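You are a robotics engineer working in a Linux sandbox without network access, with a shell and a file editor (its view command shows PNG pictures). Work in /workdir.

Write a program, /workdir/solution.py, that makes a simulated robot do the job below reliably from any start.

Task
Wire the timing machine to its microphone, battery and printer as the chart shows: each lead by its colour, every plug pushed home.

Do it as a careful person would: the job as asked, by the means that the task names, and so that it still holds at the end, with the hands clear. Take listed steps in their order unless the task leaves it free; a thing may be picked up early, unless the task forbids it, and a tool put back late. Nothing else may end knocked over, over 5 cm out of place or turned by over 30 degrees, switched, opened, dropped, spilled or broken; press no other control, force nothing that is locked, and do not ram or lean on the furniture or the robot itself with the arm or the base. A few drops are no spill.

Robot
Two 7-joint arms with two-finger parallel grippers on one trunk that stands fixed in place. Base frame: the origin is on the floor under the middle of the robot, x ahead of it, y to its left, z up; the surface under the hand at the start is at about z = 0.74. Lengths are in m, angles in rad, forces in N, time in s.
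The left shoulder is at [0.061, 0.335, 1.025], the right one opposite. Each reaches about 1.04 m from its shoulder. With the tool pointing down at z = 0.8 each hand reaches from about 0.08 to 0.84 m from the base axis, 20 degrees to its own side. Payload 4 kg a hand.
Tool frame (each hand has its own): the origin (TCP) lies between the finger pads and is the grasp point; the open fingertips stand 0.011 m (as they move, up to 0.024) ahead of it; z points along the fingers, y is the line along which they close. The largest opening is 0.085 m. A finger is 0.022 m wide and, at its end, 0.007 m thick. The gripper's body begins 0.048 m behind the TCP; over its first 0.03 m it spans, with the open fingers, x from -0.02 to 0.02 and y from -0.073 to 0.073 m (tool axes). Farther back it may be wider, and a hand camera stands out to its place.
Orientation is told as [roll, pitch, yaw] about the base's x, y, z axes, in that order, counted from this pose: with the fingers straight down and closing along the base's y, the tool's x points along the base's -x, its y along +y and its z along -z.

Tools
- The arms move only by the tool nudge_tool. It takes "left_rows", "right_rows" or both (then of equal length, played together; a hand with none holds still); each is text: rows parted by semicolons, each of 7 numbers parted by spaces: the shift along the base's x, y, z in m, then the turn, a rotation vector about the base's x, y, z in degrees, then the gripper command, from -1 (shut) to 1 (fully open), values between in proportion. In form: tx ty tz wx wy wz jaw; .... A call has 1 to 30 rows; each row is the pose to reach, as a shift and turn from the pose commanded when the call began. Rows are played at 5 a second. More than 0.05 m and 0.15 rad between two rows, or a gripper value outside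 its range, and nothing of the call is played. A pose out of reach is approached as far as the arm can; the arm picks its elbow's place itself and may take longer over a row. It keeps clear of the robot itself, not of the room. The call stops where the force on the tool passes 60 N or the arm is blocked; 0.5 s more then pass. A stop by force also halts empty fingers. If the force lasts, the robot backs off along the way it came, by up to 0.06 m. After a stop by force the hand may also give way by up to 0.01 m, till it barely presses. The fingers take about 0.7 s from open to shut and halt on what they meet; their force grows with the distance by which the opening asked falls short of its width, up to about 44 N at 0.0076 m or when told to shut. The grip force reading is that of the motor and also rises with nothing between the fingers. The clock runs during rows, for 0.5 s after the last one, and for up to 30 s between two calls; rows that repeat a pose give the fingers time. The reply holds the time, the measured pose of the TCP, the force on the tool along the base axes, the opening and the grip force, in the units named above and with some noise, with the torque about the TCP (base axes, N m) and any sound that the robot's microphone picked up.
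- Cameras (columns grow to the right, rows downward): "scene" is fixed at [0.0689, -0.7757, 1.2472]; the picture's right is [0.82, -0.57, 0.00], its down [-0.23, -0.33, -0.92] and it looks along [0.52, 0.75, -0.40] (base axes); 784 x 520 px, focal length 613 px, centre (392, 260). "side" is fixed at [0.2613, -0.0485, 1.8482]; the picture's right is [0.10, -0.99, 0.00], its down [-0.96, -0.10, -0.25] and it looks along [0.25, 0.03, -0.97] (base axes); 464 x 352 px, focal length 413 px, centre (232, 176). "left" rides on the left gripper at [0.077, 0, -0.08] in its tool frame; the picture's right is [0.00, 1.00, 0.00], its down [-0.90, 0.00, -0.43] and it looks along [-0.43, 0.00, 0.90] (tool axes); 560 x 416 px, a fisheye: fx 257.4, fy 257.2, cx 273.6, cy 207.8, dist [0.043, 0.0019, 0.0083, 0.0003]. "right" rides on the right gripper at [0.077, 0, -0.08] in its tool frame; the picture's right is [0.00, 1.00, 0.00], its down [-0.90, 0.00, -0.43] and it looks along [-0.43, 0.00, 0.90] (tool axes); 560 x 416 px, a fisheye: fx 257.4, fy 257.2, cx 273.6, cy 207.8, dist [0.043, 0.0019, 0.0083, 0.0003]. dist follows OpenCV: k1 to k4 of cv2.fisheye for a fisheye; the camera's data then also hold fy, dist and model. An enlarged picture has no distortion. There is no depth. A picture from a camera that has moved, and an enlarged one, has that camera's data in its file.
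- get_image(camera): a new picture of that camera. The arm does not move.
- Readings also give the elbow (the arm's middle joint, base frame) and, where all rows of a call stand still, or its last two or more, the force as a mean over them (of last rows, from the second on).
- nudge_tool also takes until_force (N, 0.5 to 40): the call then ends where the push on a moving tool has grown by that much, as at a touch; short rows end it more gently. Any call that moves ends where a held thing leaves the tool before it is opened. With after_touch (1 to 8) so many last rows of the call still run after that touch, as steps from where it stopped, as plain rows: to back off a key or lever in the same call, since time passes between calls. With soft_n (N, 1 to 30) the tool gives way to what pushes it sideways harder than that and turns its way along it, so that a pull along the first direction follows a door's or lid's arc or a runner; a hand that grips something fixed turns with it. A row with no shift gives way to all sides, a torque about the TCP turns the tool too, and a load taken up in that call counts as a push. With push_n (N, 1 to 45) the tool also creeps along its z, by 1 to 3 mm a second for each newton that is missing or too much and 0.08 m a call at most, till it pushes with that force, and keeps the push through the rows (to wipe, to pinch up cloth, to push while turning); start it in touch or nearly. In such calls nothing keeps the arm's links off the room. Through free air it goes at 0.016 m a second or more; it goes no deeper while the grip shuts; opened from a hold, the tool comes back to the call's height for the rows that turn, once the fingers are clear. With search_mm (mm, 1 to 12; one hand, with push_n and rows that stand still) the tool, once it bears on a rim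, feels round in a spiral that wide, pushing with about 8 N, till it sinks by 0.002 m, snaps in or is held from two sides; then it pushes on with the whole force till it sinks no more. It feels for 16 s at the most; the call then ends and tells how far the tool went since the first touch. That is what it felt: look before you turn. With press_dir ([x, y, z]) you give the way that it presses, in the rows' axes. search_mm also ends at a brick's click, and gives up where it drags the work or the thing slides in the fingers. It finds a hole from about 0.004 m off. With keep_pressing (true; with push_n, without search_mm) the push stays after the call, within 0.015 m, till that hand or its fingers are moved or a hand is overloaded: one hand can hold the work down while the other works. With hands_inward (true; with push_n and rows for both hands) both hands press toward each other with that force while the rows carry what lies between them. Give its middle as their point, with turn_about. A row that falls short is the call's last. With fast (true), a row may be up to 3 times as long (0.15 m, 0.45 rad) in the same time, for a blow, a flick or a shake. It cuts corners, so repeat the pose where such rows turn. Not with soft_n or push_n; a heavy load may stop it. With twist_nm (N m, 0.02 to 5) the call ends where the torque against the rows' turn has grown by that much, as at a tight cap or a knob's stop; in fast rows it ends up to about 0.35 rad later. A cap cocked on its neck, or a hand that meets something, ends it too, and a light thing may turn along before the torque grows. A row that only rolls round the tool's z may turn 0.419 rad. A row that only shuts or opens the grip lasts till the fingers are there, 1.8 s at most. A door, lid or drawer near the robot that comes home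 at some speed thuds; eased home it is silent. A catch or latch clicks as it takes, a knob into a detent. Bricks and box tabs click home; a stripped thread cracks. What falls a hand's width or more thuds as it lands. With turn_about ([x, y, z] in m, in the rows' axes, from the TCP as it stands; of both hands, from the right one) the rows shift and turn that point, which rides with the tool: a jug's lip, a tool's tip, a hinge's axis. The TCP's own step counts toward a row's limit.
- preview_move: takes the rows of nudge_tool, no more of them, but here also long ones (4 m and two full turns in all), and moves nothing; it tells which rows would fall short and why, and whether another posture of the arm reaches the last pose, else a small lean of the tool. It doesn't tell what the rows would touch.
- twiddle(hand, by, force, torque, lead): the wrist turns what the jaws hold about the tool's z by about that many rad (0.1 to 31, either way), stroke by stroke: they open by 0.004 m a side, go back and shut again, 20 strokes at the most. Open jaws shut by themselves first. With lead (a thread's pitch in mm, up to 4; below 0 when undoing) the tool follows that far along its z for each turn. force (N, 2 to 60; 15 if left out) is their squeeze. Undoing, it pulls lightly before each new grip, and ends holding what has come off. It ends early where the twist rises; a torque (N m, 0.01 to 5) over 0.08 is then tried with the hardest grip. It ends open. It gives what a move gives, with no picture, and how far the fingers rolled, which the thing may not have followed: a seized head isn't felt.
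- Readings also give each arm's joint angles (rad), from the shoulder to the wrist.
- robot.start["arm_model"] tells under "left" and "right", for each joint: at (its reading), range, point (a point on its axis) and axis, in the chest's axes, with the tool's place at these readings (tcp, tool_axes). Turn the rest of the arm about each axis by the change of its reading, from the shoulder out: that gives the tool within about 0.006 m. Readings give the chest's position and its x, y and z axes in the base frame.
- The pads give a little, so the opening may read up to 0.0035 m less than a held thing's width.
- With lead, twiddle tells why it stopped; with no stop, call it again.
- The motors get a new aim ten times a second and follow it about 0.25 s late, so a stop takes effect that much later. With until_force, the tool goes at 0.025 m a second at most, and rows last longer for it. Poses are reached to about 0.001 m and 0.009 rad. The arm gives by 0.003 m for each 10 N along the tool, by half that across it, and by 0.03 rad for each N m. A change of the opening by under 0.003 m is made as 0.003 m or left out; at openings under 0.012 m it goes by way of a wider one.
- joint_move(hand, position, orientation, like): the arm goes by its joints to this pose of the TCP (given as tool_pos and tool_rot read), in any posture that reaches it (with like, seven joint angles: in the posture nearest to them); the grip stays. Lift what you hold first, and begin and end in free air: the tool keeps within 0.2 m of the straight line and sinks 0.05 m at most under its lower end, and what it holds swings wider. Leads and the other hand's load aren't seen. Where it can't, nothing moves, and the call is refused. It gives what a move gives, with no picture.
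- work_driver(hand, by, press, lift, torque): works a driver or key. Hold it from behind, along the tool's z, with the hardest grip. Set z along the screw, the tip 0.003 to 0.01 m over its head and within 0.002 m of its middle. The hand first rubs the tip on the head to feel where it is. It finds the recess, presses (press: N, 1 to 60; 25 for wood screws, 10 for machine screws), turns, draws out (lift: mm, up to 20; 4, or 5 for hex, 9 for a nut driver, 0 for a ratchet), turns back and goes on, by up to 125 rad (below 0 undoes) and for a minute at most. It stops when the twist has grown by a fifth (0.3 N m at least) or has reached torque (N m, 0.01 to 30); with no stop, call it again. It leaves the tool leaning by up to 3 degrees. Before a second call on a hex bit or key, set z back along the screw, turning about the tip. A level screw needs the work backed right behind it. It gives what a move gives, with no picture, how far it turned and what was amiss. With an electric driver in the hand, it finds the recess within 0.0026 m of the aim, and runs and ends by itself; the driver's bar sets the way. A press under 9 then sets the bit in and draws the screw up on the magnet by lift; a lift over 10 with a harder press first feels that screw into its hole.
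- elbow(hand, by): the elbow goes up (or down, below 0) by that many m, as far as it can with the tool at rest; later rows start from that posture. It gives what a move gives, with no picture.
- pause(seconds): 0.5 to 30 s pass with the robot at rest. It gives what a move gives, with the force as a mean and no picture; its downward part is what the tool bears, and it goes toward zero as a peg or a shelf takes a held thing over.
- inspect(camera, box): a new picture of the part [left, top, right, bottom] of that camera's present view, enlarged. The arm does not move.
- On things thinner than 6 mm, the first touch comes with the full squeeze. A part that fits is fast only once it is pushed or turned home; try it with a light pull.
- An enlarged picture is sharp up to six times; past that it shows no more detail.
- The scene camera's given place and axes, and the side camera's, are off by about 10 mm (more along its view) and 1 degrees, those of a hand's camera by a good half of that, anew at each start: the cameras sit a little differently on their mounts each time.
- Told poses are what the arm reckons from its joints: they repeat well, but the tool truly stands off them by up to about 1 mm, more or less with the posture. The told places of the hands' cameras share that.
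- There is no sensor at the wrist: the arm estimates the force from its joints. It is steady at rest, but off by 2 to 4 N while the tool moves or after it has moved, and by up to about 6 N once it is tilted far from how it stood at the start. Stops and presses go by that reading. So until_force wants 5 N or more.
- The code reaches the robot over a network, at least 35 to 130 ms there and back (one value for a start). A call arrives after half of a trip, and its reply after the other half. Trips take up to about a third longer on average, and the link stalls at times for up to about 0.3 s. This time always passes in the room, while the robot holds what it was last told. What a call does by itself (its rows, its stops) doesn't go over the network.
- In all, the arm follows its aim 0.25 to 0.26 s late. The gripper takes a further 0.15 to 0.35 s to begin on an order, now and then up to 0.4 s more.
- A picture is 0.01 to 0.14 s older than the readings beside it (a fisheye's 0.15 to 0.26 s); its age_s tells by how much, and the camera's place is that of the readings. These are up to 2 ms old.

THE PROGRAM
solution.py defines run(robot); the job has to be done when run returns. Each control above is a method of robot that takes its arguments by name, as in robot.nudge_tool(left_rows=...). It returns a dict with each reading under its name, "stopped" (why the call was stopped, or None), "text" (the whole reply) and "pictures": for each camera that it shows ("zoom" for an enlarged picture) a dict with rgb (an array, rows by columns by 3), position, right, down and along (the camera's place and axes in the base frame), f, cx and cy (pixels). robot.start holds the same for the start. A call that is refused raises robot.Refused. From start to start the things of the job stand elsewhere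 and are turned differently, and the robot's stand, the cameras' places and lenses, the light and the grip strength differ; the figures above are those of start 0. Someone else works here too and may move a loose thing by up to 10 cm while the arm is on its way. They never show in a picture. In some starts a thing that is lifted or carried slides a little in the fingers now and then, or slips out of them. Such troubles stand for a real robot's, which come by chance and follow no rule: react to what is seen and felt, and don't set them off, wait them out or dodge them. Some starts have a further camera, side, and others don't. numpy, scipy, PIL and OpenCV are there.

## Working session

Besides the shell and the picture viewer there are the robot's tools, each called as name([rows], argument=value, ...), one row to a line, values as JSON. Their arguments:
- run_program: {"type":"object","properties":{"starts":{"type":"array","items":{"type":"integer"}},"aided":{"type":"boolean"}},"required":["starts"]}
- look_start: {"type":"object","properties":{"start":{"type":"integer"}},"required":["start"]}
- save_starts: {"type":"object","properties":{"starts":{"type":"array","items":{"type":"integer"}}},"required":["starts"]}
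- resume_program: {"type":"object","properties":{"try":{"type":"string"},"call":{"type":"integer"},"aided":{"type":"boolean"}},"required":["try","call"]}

Start 0 reads:
time_s: 0.0
left_tool_pos: [0.4213, 0.1838, 1.1499]
left_tool_rot: [-0.002, 0.0, -0.002]
left_contact_force: [0.0, 0.0, 0.0]
left_moment: [0.0, 0.0, 0.0]
left_finger_gap: 0.0852
left_grip_force: 0.1
left_joint angles: [0.112, 0.201, -0.349, 1.314, 0.066, 1.637, 2.693]
left_elbow: [0.1412, 0.327, 1.4378]
right_tool_pos: [0.4045, -0.2186, 1.09]
right_tool_rot: [0.0, 0.0, 0.0]
right_contact_force: [0.0, 0.0, 0.0]
right_moment: [0.0, 0.0, 0.0]
right_finger_gap: 0.0852
right_grip_force: 0.3
right_joint angles: [-0.435, 0.211, -0.916, 1.567, 0.169, 1.447, 2.649]
right_elbow: [0.1321, -0.3721, 1.437]
chest position: [0.0, 0.0001, 1.0248]
chest axes: [[1.0, 0.0004, 0.0], [-0.0004, 1.0, 0.0], [0.0, 0.0, 1.0]]
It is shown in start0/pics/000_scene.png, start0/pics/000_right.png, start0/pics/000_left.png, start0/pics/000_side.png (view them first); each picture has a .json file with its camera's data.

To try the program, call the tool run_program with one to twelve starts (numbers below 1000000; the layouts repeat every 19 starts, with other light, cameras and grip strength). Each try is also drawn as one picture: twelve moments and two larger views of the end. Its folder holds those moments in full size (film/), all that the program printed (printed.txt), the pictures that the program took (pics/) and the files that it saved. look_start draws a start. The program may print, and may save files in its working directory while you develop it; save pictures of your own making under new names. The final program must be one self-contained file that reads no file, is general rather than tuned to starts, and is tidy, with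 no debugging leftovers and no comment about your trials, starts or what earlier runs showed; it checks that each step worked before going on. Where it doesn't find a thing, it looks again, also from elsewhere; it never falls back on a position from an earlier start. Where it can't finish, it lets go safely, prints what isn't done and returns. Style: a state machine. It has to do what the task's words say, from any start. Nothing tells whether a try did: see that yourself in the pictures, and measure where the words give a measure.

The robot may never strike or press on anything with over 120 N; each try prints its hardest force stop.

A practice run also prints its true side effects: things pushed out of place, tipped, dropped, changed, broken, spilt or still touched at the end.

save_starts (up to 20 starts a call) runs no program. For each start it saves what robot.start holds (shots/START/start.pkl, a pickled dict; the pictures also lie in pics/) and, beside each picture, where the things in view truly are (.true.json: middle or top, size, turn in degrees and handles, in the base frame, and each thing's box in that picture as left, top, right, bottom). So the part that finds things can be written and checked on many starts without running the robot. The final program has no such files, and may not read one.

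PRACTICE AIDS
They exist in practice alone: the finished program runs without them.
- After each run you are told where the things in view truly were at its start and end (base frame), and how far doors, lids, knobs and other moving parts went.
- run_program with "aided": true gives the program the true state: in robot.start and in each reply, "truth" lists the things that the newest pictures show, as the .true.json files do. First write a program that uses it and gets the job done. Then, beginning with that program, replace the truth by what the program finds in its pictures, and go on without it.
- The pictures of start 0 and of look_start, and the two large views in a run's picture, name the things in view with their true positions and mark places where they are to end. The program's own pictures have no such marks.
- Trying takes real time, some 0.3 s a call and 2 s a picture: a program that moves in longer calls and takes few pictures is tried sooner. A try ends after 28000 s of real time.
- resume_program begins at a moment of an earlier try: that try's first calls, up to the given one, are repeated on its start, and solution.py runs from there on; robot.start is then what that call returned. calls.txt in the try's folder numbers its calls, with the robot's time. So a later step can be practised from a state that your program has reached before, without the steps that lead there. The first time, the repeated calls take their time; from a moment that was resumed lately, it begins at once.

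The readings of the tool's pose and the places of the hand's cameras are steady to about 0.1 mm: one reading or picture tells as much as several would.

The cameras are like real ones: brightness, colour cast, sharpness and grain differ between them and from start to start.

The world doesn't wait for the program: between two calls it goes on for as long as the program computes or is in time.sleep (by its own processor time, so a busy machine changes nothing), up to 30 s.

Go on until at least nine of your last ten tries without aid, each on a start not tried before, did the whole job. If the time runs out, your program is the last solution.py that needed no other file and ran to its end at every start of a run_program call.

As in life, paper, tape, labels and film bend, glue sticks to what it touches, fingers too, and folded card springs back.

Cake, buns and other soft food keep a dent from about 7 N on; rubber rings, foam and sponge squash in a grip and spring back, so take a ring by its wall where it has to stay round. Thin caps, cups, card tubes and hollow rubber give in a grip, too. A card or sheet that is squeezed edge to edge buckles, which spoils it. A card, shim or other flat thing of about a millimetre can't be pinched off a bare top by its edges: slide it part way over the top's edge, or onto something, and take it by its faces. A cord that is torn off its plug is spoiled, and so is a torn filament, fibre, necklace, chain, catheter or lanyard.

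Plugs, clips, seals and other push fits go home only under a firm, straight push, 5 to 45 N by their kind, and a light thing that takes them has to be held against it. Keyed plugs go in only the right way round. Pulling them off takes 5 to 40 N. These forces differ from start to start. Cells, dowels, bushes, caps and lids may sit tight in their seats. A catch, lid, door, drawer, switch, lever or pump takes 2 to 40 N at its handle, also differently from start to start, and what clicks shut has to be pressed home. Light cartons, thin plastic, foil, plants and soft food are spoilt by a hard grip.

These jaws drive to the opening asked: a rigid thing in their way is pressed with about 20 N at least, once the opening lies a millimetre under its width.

```bash
cd /workdir; ls -laR . | head -50; cat start0/pics/*.json; nproc; free -g; python3 -V; pip list 2>/dev/null
```

```text
.:
total 16
drwxr-xr-x  4 agent agent 4096 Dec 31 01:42 .
drwxr-xr-x 22 root  root  4096 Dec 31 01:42 ..
drwxr-xr-x  2 agent agent 4096 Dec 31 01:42 pics
drwxr-xr-x  3 agent agent 4096 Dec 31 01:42 start0

./pics:
total 8
drwxr-xr-x 2 agent agent 4096 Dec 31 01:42 .
drwxr-xr-x 4 agent agent 4096 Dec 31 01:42 ..

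./start0:
total 12
drwxr-xr-x 3 agent agent 4096 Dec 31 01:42 .
drwxr-xr-x 4 agent agent 4096 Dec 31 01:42 ..
drwxr-xr-x 2 agent agent 4096 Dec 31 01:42 pics

./start0/pics:
total 1600
drwxr-xr-x 2 agent agent   4096 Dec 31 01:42 .
drwxr-xr-x 3 agent agent   4096 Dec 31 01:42 ..
-rw-r--r-- 1 agent agent    269 Jan  1  1970 000_left.json
-rw-r--r-- 1 agent agent 385760 Jan  1  1970 000_left.png
-rw-r--r-- 1 agent agent    272 Jan  1  1970 000_right.json
-rw-r--r-- 1 agent agent 352859 Jan  1  1970 000_right.png
-rw-r--r-- 1 agent agent    198 Jan  1  1970 000_scene.json
-rw-r--r-- 1 agent agent 603326 Jan  1  1970 000_scene.png
-rw-r--r-- 1 agent agent    199 Jan  1  1970 000_side.json
-rw-r--r-- 1 agent agent 259286 Jan  1  1970 000_side.png
{"position": [0.343, 0.1828, 1.2298], "right": [0.0017, 1.0, -0.002], "down": [0.9024, -0.0006, 0.4309], "along": [0.4309, -0.0025, -0.9024], "f": 257.4, "cx": 273.6, "cy": 207.8, "fy": 257.2, "dist": [0.043, 0.0019, 0.0083, 0.0003], "model": "fisheye", "age_s": 0.225}{"position": [0.3276, -0.2196, 1.1708], "right": [-0.0004, 1.0, -0.0004], "down": [0.9025, 0.0006, 0.4307], "along": [0.4307, -0.0002, -0.9025], "f": 257.4, "cx": 273.6, "cy": 207.8, "fy": 257.2, "dist": [0.043, 0.0019, 0.0083, 0.0003], "model": "fisheye", "age_s": 0.204}{"position": [0.0689, -0.7757, 1.2472], "right": [0.8215, -0.5703, 0.0], "down": [-0.2297, -0.3308, -0.9153], "along": [0.522, 0.7519, -0.4027], "f": 613.3, "cx": 392.0, "cy": 260.0, "age_s": 0.125}{"position": [0.2613, -0.0485, 1.8482], "right": [0.1012, -0.9949, 0.0], "down": [-0.9639, -0.0981, -0.2476], "along": [0.2463, 0.0251, -0.9689], "f": 413.0, "cx": 232.0, "cy": 176.0, "age_s": 0.117}2
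               total        used        free      shared  buff/cache   available
Mem:               3           0           3           0           0           3
Swap:              0           0           0
Python 3.13.15
```

View /workdir/start0/pics/000_scene.png

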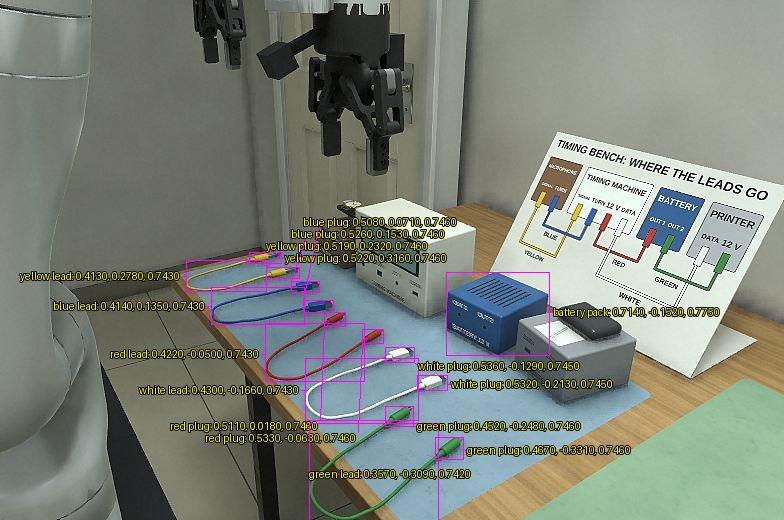

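View /workdir/start0/pics/000_right.png

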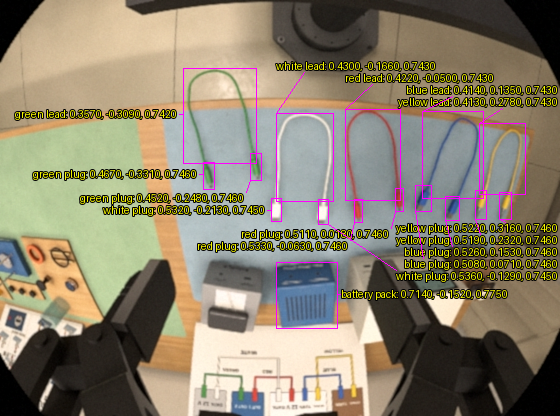

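View /workdir/start0/pics/000_left.png

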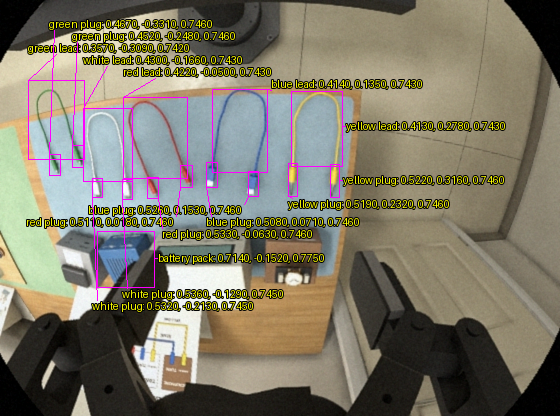

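View /workdir/start0/pics/000_side.png

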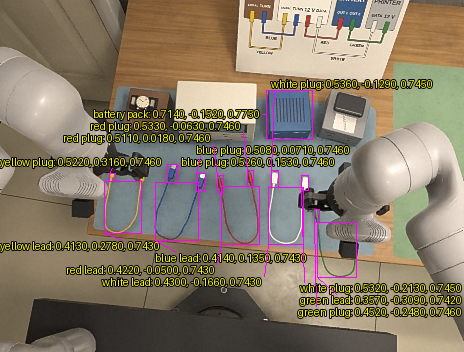

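save_starts(starts=[0,1,2,3,4,5,6,7,8,9,10,11,12,13,14,15,16,17,18])

```text
shots/0: start.pkl, pics/000_scene.true.json, pics/000_right.true.json, pics/000_left.true.json, pics/000_side.true.json
shots/1: start.pkl, pics/000_scene.true.json, pics/000_right.true.json, pics/000_left.true.json, pics/000_side.true.json
shots/2: start.pkl, pics/000_scene.true.json, pics/000_right.true.json, pics/000_left.true.json, pics/000_side.true.json
shots/3: start.pkl, pics/000_scene.true.json, pics/000_right.true.json, pics/000_left.true.json, pics/000_side.true.json
shots/4: start.pkl, pics/000_scene.true.json, pics/000_right.true.json, pics/000_left.true.json, pics/000_side.true.json
shots/5: start.pkl, pics/000_scene.true.json, pics/000_right.true.json, pics/000_left.true.json, pics/000_side.true.json
shots/6: start.pkl, pics/000_scene.true.json, pics/000_right.true.json, pics/000_left.true.json, pics/000_side.true.json
shots/7: start.pkl, pics/000_scene.true.json, pics/000_right.true.json, pics/000_left.true.json, pics/000_side.true.json
shots/8: start.pkl, pics/000_scene.true.json, pics/000_right.true.json, pics/000_left.true.json, pics/000_side.true.json
shots/9: start.pkl, pics/000_scene.true.json, pics/000_right.true.json, pics/000_left.true.json, pics/000_side.true.json
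shots/10: start.pkl, pics/000_scene.true.json, pics/000_right.true.json, pics/000_left.true.json, pics/000_side.true.json
shots/11: start.pkl, pics/000_scene.true.json, pics/000_right.true.json, pics/000_left.true.json, pics/000_side.true.json
shots/12: start.pkl, pics/000_scene.true.json, pics/000_right.true.json, pics/000_left.true.json, pics/000_side.true.json
shots/13: start.pkl, pics/000_scene.true.json, pics/000_right.true.json, pics/000_left.true.json, pics/000_side.true.json
shots/14: start.pkl, pics/000_scene.true.json, pics/000_right.true.json, pics/000_left.true.json, pics/000_side.true.json
shots/15: start.pkl, pics/000_scene.true.json, pics/000_right.true.json, pics/000_left.true.json, pics/000_side.true.json
shots/16: start.pkl, pics/000_scene.true.json, pics/000_right.true.json, pics/000_left.true.json, pics/000_side.true.json
shots/17: start.pkl, pics/000_scene.true.json, pics/000_right.true.json, pics/000_left.true.json, pics/000_side.true.json
shots/18: start.pkl, pics/000_scene.true.json, pics/000_right.true.json, pics/000_left.true.json, pics/000_side.true.json
```

```bash
cd /workdir; ls -R shots | head -40; cat shots/0/pics/*scene.true.json; python3 -c "
import numpy, scipy, cv2, PIL; print(numpy.__version__, scipy.__version__, cv2.__version__, PIL.__version__)"; python3 -c "import matplotlib" ; python3 -c "import sklearn"; python3 -c "import torch"; fc-list | head; which gcc g++ cc
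```

```text
shots:
0
1
10
11
12
13
14
15
16
17
18
2
3
4
5
6
7
8
9

shots/0:
pics
start.pkl

shots/0/pics:
000_left.json
000_left.png
000_left.true.json
000_right.json
000_right.png
000_right.true.json
000_scene.json
000_scene.png
000_scene.true.json
000_side.json
000_side.png
000_side.true.json

shots/1:
{"time_s": 0.0, "things": [{"name": "yellow lead", "centre": [0.413, 0.278, 0.743], "corners": [[0.365, 0.253, 0.742], [0.487, 0.233, 0.746], [0.49, 0.317, 0.746], [0.363, 0.309, 0.742]], "top_z": 0.747, "box": [186, 260, 266, 291]}, {"name": "yellow plug", "centre": [0.522, 0.316, 0.746], "size": [0.013, 0.013, 0.068], "yaw": -92.0, "tilt": 90, "foot_top_z": [0.74, 0.753], "box": [249, 252, 281, 263]}, {"name": "yellow plug", "centre": [0.519, 0.232, 0.746], "size": [0.013, 0.013, 0.068], "yaw": -92.0, "tilt": 90, "foot_top_z": [0.74, 0.753], "box": [266, 267, 299, 278]}, {"name": "blue lead", "centre": [0.414, 0.135, 0.743], "corners": [[0.351, 0.121, 0.742], [0.485, 0.076, 0.746], [0.503, 0.158, 0.746], [0.365, 0.174, 0.742]], "top_z": 0.747, "box": [211, 287, 304, 324]}, {"name": "blue plug", "centre": [0.526, 0.153, 0.746], "size": [0.015, 0.013, 0.051], "yaw": -103.0, "tilt": 90, "foot_top_z": [0.74, 0.753], "box": [291, 281, 319, 292]}, {"name": "blue plug", "centre": [0.508, 0.071, 0.746], "size": [0.015, 0.013, 0.051], "yaw": -103.0, "tilt": 90, "foot_top_z": [0.74, 0.753], "box": [303, 300, 333, 312]}, {"name": "red lead", "centre": [0.422, -0.05, 0.743], "corners": [[0.361, -0.04, 0.742], [0.375, -0.091, 0.742], [0.513, -0.069, 0.746], [0.49, 0.012, 0.746]], "top_z": 0.746, "box": [265, 323, 364, 381]}, {"name": "red plug", "centre": [0.511, 0.018, 0.746], "size": [0.011, 0.011, 0.048], "yaw": -74.0, "tilt": 90, "foot_top_z": [0.74, 0.751], "box": [324, 312,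 345, 326]}, {"name": "red plug", "centre": [0.533, -0.063, 0.746], "size": [0.011, 0.011, 0.048], "yaw": -74.0, "tilt": 90, "foot_top_z": [0.74, 0.751], "box": [362, 329, 383, 343]}, {"name": "white lead", "centre": [0.43, -0.166, 0.743], "corners": [[0.374, -0.195, 0.742], [0.51, -0.212, 0.745], [0.515, -0.128, 0.745], [0.38, -0.134, 0.742]], "top_z": 0.745, "box": [305, 358, 418, 420]}, {"name": "white plug", "centre": [0.536, -0.129, 0.745], "size": [0.016, 0.01, 0.047], "yaw": -93.0, "tilt": 90, "foot_top_z": [0.74, 0.75], "box": [385, 347, 414, 362]}, {"name": "white plug", "centre": [0.532, -0.213, 0.745], "size": [0.016, 0.01, 0.047], "yaw": -93.0, "tilt": 90, "foot_top_z": [0.74, 0.75], "box": [417, 375, 447, 390]}, {"name": "green lead", "centre": [0.357, -0.309, 0.742], "corners": [[0.301, -0.289, 0.74], [0.309, -0.349, 0.741], [0.446, -0.335, 0.746], [0.431, -0.252, 0.746]], "top_z": 0.746, "box": [309, 423, 438, 520]}, {"name": "green plug", "centre": [0.452, -0.248, 0.746], "size": [0.011, 0.011, 0.048], "yaw": -80.0, "tilt": 90, "foot_top_z": [0.74, 0.751], "box": [385, 406, 413, 426]}, {"name": "green plug", "centre": [0.467, -0.331, 0.746], "size": [0.011, 0.011, 0.048], "yaw": -80.0, "tilt": 90, "foot_top_z": [0.74, 0.751], "box": [435, 437, 463, 459]}, {"name": "battery pack", "centre": [0.714, -0.152, 0.775], "size": [0.112, 0.12, 0.07], "yaw": -84.0, "tilt": 0, "foot_top_z": [0.74, 0.81], "box": [446, 272, 549, 355]}]}2.3.5 1.16.1 4.12.0 12.3.0Traceback (most recent call last):
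  File "<string>", line 1, in <module>
    import matplotlib
ModuleNotFoundError: No module named 'matplotlib'
Traceback (most recent call last):
  File "<string>", line 1, in <module>
    import sklearn
ModuleNotFoundError: No module named 'sklearn'
Traceback (most recent call last):
  File "<string>", line 1, in <module>
    import torch
ModuleNotFoundError: No module named 'torch'
bash: fc-list: command not found
which: no gcc in (/usr/local/sbin:/usr/local/bin:/usr/sbin:/usr/bin:/sbin:/bin)
which: no g++ in (/usr/local/sbin:/usr/local/bin:/usr/sbin:/usr/bin:/sbin:/bin)
which: no cc in (/usr/local/sbin:/usr/local/bin:/usr/sbin:/usr/bin:/sbin:/bin)
```

```bash
cd /workdir; mkdir -p v; cat > sheet.py <<'E'
import pickle, numpy as np, cv2, sys
def sheet(ims, cols, name):
    h=max(i.shape[0] for i in ims); w=max(i.shape[1] for i in ims)
    rows=(len(ims)+cols-1)//cols
    S=np.zeros((rows*h,cols*w,3),np.uint8)
    for k,i in enumerate(ims):
        if i.ndim==2: i=np.dstack([i]*3)
        S[(k//cols)*h:(k//cols)*h+i.shape[0],(k%cols)*w:(k%cols)*w+i.shape[1]]=i
    cv2.imwrite(name,S[:,:,::-1])
if __name__=='__main__':
    d=pickle.load(open('shots/0/start.pkl','rb'))
    for k,v in d.items():
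        if k=='pictures':
            for c,p in v.items(): print(c,{a:(b if a!='rgb' else b.shape) for a,b in p.items()})
        else: print(k,repr(v))
    D=[pickle.load(open(f'shots/{i}/start.pkl','rb')) for i in range(19)]
    for g in range(4):
        ims=[]
        for i in range(g*6,min(19,g*6+6)):
            im=D[i]['pictures']['scene']['rgb'].copy(); cv2.putText(im,str(i),(10,30),0,1,(255,0,0),2); ims.append(im)
        sheet(ims,2,f'v/scene{g}.png')
    for i,d in enumerate(D):
        print(i,list(d['pictures']),d['left_tool_pos'],d['right_tool_pos'],d['chest position'] if 'chest position' in d else None, d['pictures']['scene']['position'], d['pictures']['scene']['f'],d['pictures']['scene']['rgb'].shape,d['pictures']['left']['f'],d['pictures']['left']['rgb'].shape)
E
python3 sheet.py
```

```text
stopped None
text 'time_s: 0.0\nleft_tool_pos: [0.4213, 0.1838, 1.1499]\nleft_tool_rot: [-0.002, 0.0, -0.002]\nleft_contact_force: [0.0, 0.0, 0.0]\nleft_moment: [0.0, 0.0, 0.0]\nleft_finger_gap: 0.0852\nleft_grip_force: 0.1\nleft_joint angles: [0.112, 0.201, -0.349, 1.314, 0.066, 1.637, 2.693]\nleft_elbow: [0.1412, 0.327, 1.4378]\nright_tool_pos: [0.4045, -0.2186, 1.09]\nright_tool_rot: [0.0, 0.0, 0.0]\nright_contact_force: [0.0, 0.0, 0.0]\nright_moment: [0.0, 0.0, 0.0]\nright_finger_gap: 0.0852\nright_grip_force: 0.3\nright_joint angles: [-0.435, 0.211, -0.916, 1.567, 0.169, 1.447, 2.649]\nright_elbow: [0.1321, -0.3721, 1.437]\nchest position: [0.0, 0.0001, 1.0248]\nchest axes: [[1.0, 0.0004, 0.0], [-0.0004, 1.0, 0.0], [0.0, 0.0, 1.0]]'
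time_s 0.0
left_tool_pos [0.4213, 0.1838, 1.1499]
left_tool_rot [-0.002, 0.0, -0.002]
left_contact_force [0.0, 0.0, 0.0]
left_moment [0.0, 0.0, 0.0]
left_finger_gap 0.0852
left_grip_force 0.1
left_joint angles [0.112, 0.201, -0.349, 1.314, 0.066, 1.637, 2.693]
left_elbow [0.1412, 0.327, 1.4378]
right_tool_pos [0.4045, -0.2186, 1.09]
right_tool_rot [0.0, 0.0, 0.0]
right_contact_force [0.0, 0.0, 0.0]
right_moment [0.0, 0.0, 0.0]
right_finger_gap 0.0852
right_grip_force 0.3
right_joint angles [-0.435, 0.211, -0.916, 1.567, 0.169, 1.447, 2.649]
right_elbow [0.1321, -0.3721, 1.437]
chest position [0.0, 0.0001, 1.0248]
chest axes [[1.0, 0.0004, 0.0], [-0.0004, 1.0, 0.0], [0.0, 0.0, 1.0]]
scene {'position': array([ 0.0689, -0.7757,  1.2472]), 'right': array([ 0.8215, -0.5703,  0.    ]), 'down': array([-0.2297, -0.3308, -0.9153]), 'along': array([ 0.522 ,  0.7519, -0.4027]), 'f': 613.3, 'cx': 392.0, 'cy': 260.0, 'age_s': 0.125, 'rgb': (520, 784, 3)}
right {'position': array([ 0.3276, -0.2196,  1.1708]), 'right': array([-4.e-04,  1.e+00, -4.e-04]), 'down': array([9.025e-01, 6.000e-04, 4.307e-01]), 'along': array([ 4.307e-01, -2.000e-04, -9.025e-01]), 'f': 257.4, 'cx': 273.6, 'cy': 207.8, 'fy': 257.2, 'dist': array([0.043 , 0.0019, 0.0083, 0.0003]), 'model': 'fisheye', 'age_s': 0.204, 'rgb': (416, 560, 3)}
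left {'position': array([0.343 , 0.1828, 1.2298]), 'right': array([ 0.0017,  1.    , -0.002 ]), 'down': array([ 9.024e-01, -6.000e-04,  4.309e-01]), 'along': array([ 0.4309, -0.0025, -0.9024]), 'f': 257.4, 'cx': 273.6, 'cy': 207.8, 'fy': 257.2, 'dist': array([0.043 , 0.0019, 0.0083, 0.0003]), 'model': 'fisheye', 'age_s': 0.225, 'rgb': (416, 560, 3)}
side {'position': array([ 0.2613, -0.0485,  1.8482]), 'right': array([ 0.1012, -0.9949,  0.    ]), 'down': array([-0.9639, -0.0981, -0.2476]), 'along': array([ 0.2463,  0.0251, -0.9689]), 'f': 413.0, 'cx': 232.0, 'cy': 176.0, 'age_s': 0.117, 'rgb': (352, 464, 3)}
arm_model {'left': {'at': [0.11257, 0.20001, -0.34872, 1.31441, 0.06702, 1.63747, 2.69339], 'range': [[-3.05433, 3.05433], [-2.19911, 2.19911], [-3.05433, 3.05433], [0.03491, 2.53073], [-3.05433, 3.05433], [-2.04204, 2.04204], [-3.05433, 3.05433]], 'point': [[0.06, 0.33, -0.1284], [0.0606, 0.3353, 0.0], [0.1028, 0.337, 0.2062], [0.1416, 0.3266, 0.4128], [0.326, 0.2304, 0.4274], [0.4211, 0.1843, 0.4346], [0.4211, 0.1838, 0.2671]], 'axis': [[0.0, 0.0, -1.0], [0.1123, 0.9937, 0.0], [0.1974, -0.0223, 0.9801], [0.4382, 0.8963, -0.0679], [0.8983, -0.4341, 0.0679], [0.4351, 0.9004, -0.0011], [0.0007, -0.0015, -1.0]], 'slides': [False, False, False, False, False, False, False], 'tcp': [0.4212, 0.1836, 0.1251], 'tool_axes': [[-1.0, 0.0019, -0.0007], [0.0019, 1.0, -0.0015], [0.0007, -0.0015, -1.0]]}, 'right': {'at': [-0.43476, 0.21136, -0.91647, 1.56696, 0.16842, 1.44618, 2.64993], 'range': [[-3.05433, 3.05433], [-2.19911, 2.19911], [-3.05433, 3.05433], [0.03491, 2.53073], [-3.05433, 3.05433], [-2.04204, 2.04204], [-3.05433, 3.05433]], 'point': [[0.06, -0.33, -0.1284], [0.0577, -0.3349, 0.0], [0.0951, -0.3592, 0.2057], [0.1322, -0.3722, 0.4125], [0.3117, -0.2689, 0.3877], [0.4042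, -0.2191, 0.3746], [0.4042, -0.2189, 0.2072]], 'axis': [[0.0, 0.0, 1.0], [0.4211, 0.907, 0.0], [-0.1902, 0.0883, -0.9778], [-0.4474, 0.8787, 0.1664], [-0.8746, -0.4688, 0.1238], [-0.4724, 0.8814, 0.0], [-0.0004, -0.0002, 1.0]], 'slides': [False, False, False, False, False, False, False], 'tcp': [0.4043, -0.2189, 0.0651], 'tool_axes': [[-1.0, -0.0003, -0.0004], [-0.0003, 1.0, 0.0002], [0.0004, 0.0002, -1.0]]}}
0 ['scene', 'right', 'left', 'side'] [0.4213, 0.1838, 1.1499] [0.4045, -0.2186, 1.09] [0.0, 0.0001, 1.0248] [ 0.0689 -0.7757  1.2472] 613.3 (520, 784, 3) 257.4 (416, 560, 3)
1 ['scene', 'right', 'left', 'side'] [0.4403, 0.3191, 1.1055] [0.3726, -0.048, 1.0629] [-0.0, 0.0002, 1.0245] [ 0.1593 -0.7696  1.1405] 673.7 (520, 784, 3) 257.4 (416, 560, 3)
2 ['scene', 'right', 'left', 'side'] [0.4205, 0.4647, 1.0807] [0.375, 0.0256, 1.0793] [0.0001, -0.0001, 1.0249] [0.2375 1.0005 1.1556] 694.2 (520, 784, 3) 257.4 (416, 560, 3)
3 ['scene', 'right', 'left', 'side'] [0.3731, 0.2689, 1.15] [0.4542, -0.0692, 1.0574] [-0.0, -0.0001, 1.0248] [ 0.185  -0.6857  1.0803] 702.6 (520, 784, 3) 257.4 (416, 560, 3)
4 ['scene', 'right', 'left', 'side'] [0.436, 0.3234, 1.1202] [0.4479, -0.1026, 1.05] [-0.0001, -0.0, 1.0247] [ 0.3027 -0.7283  1.2622] 600.6 (520, 784, 3) 257.4 (416, 560, 3)
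5 ['scene', 'right', 'left', 'side'] [0.4075, 0.2119, 1.0833] [0.4459, -0.1117, 1.0763] [-0.0001, 0.0001, 1.0247] [0.2383 0.8731 1.2793] 620.1 (520, 784, 3) 257.4 (416, 560, 3)
6 ['scene', 'right', 'left', 'side'] [0.4433, 0.1227, 1.1382] [0.4729, -0.2674, 1.09] [-0.0, 0.0, 1.025] [ 0.1275 -0.9522  1.2261] 660.1 (520, 784, 3) 257.4 (416, 560, 3)
7 ['scene', 'right', 'left', 'side'] [0.4898, 0.3914, 1.0471] [0.3763, -0.0136, 1.0982] [0.0001, -0.0001, 1.0249] [ 0.0893 -0.7214  1.3347] 691.3 (520, 784, 3) 257.4 (416, 560, 3)
8 ['scene', 'right', 'left', 'side'] [0.3714, 0.0589, 1.1443] [0.405, -0.2165, 1.1122] [-0.0001, 0.0002, 1.0248] [ 0.1566 -0.9024  1.1152] 672.0 (520, 784, 3) 257.4 (416, 560, 3)
9 ['scene', 'right', 'left', 'side'] [0.4928, 0.229, 1.0526] [0.4222, -0.1817, 1.1004] [-0.0001, 0.0002, 1.0248] [ 0.1764 -0.8083  1.0929] 680.2 (520, 784, 3) 257.4 (416, 560, 3)
10 ['scene', 'right', 'left', 'side'] [0.4434, 0.1224, 1.0433] [0.5039, -0.2037, 1.0488] [0.0, -0.0, 1.0248] [ 0.048  -0.769   1.2249] 714.3 (520, 784, 3) 257.4 (416, 560, 3)
11 ['scene', 'right', 'left', 'side'] [0.5033, 0.2957, 1.0688] [0.4529, -0.0793, 1.1216] [0.0, -0.0001, 1.0248] [ 0.139  -0.7592  1.2201] 695.9 (520, 784, 3) 257.4 (416, 560, 3)
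12 ['scene', 'right', 'left', 'side'] [0.4857, 0.2433, 1.0537] [0.4201, -0.1876, 1.1316] [0.0, -0.0001, 1.0249] [ 0.0839 -0.8367  1.1   ] 703.7 (520, 784, 3) 257.4 (416, 560, 3)
13 ['scene', 'right', 'left', 'side'] [0.4707, 0.2712, 1.065] [0.4517, -0.0859, 1.0921] [-0.0001, -0.0001, 1.0249] [ 0.3272 -0.8139  1.2155] 665.9 (520, 784, 3) 257.4 (416, 560, 3)
14 ['scene', 'right', 'left', 'side'] [0.4114, 0.206, 1.1388] [0.4453, -0.1151, 1.1033] [-0.0, -0.0001, 1.0248] [ 0.2121 -0.7508  1.2186] 629.1 (520, 784, 3) 257.4 (416, 560, 3)
15 ['scene', 'right', 'left', 'side'] [0.4582, 0.2917, 1.0788] [0.3731, -0.047, 1.0851] [-0.0, 0.0, 1.0245] [ 0.0299 -0.7523  1.1505] 639.6 (520, 784, 3) 257.4 (416, 560, 3)
16 ['scene', 'right', 'left', 'side'] [0.4742, 0.265, 1.0448] [0.4242, -0.1759, 1.1424] [-0.0001, 0.0, 1.0247] [ 0.2298 -0.802   1.1686] 659.9 (520, 784, 3) 257.4 (416, 560, 3)
17 ['scene', 'right', 'left', 'side'] [0.4196, 0.1876, 1.142] [0.4478, -0.1047, 1.0752] [-0.0, 0.0, 1.0248] [0.2151 0.8381 1.2728] 629.8 (520, 784, 3) 257.4 (416, 560, 3)
18 ['scene', 'right', 'left', 'side'] [0.4579, 0.2927, 1.0726] [0.368, -0.0783, 1.1356] [0.0002, -0.0002, 1.0248] [ 0.1462 -0.8     1.291 ] 672.4 (520, 784, 3) 257.4 (416, 560, 3)
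```

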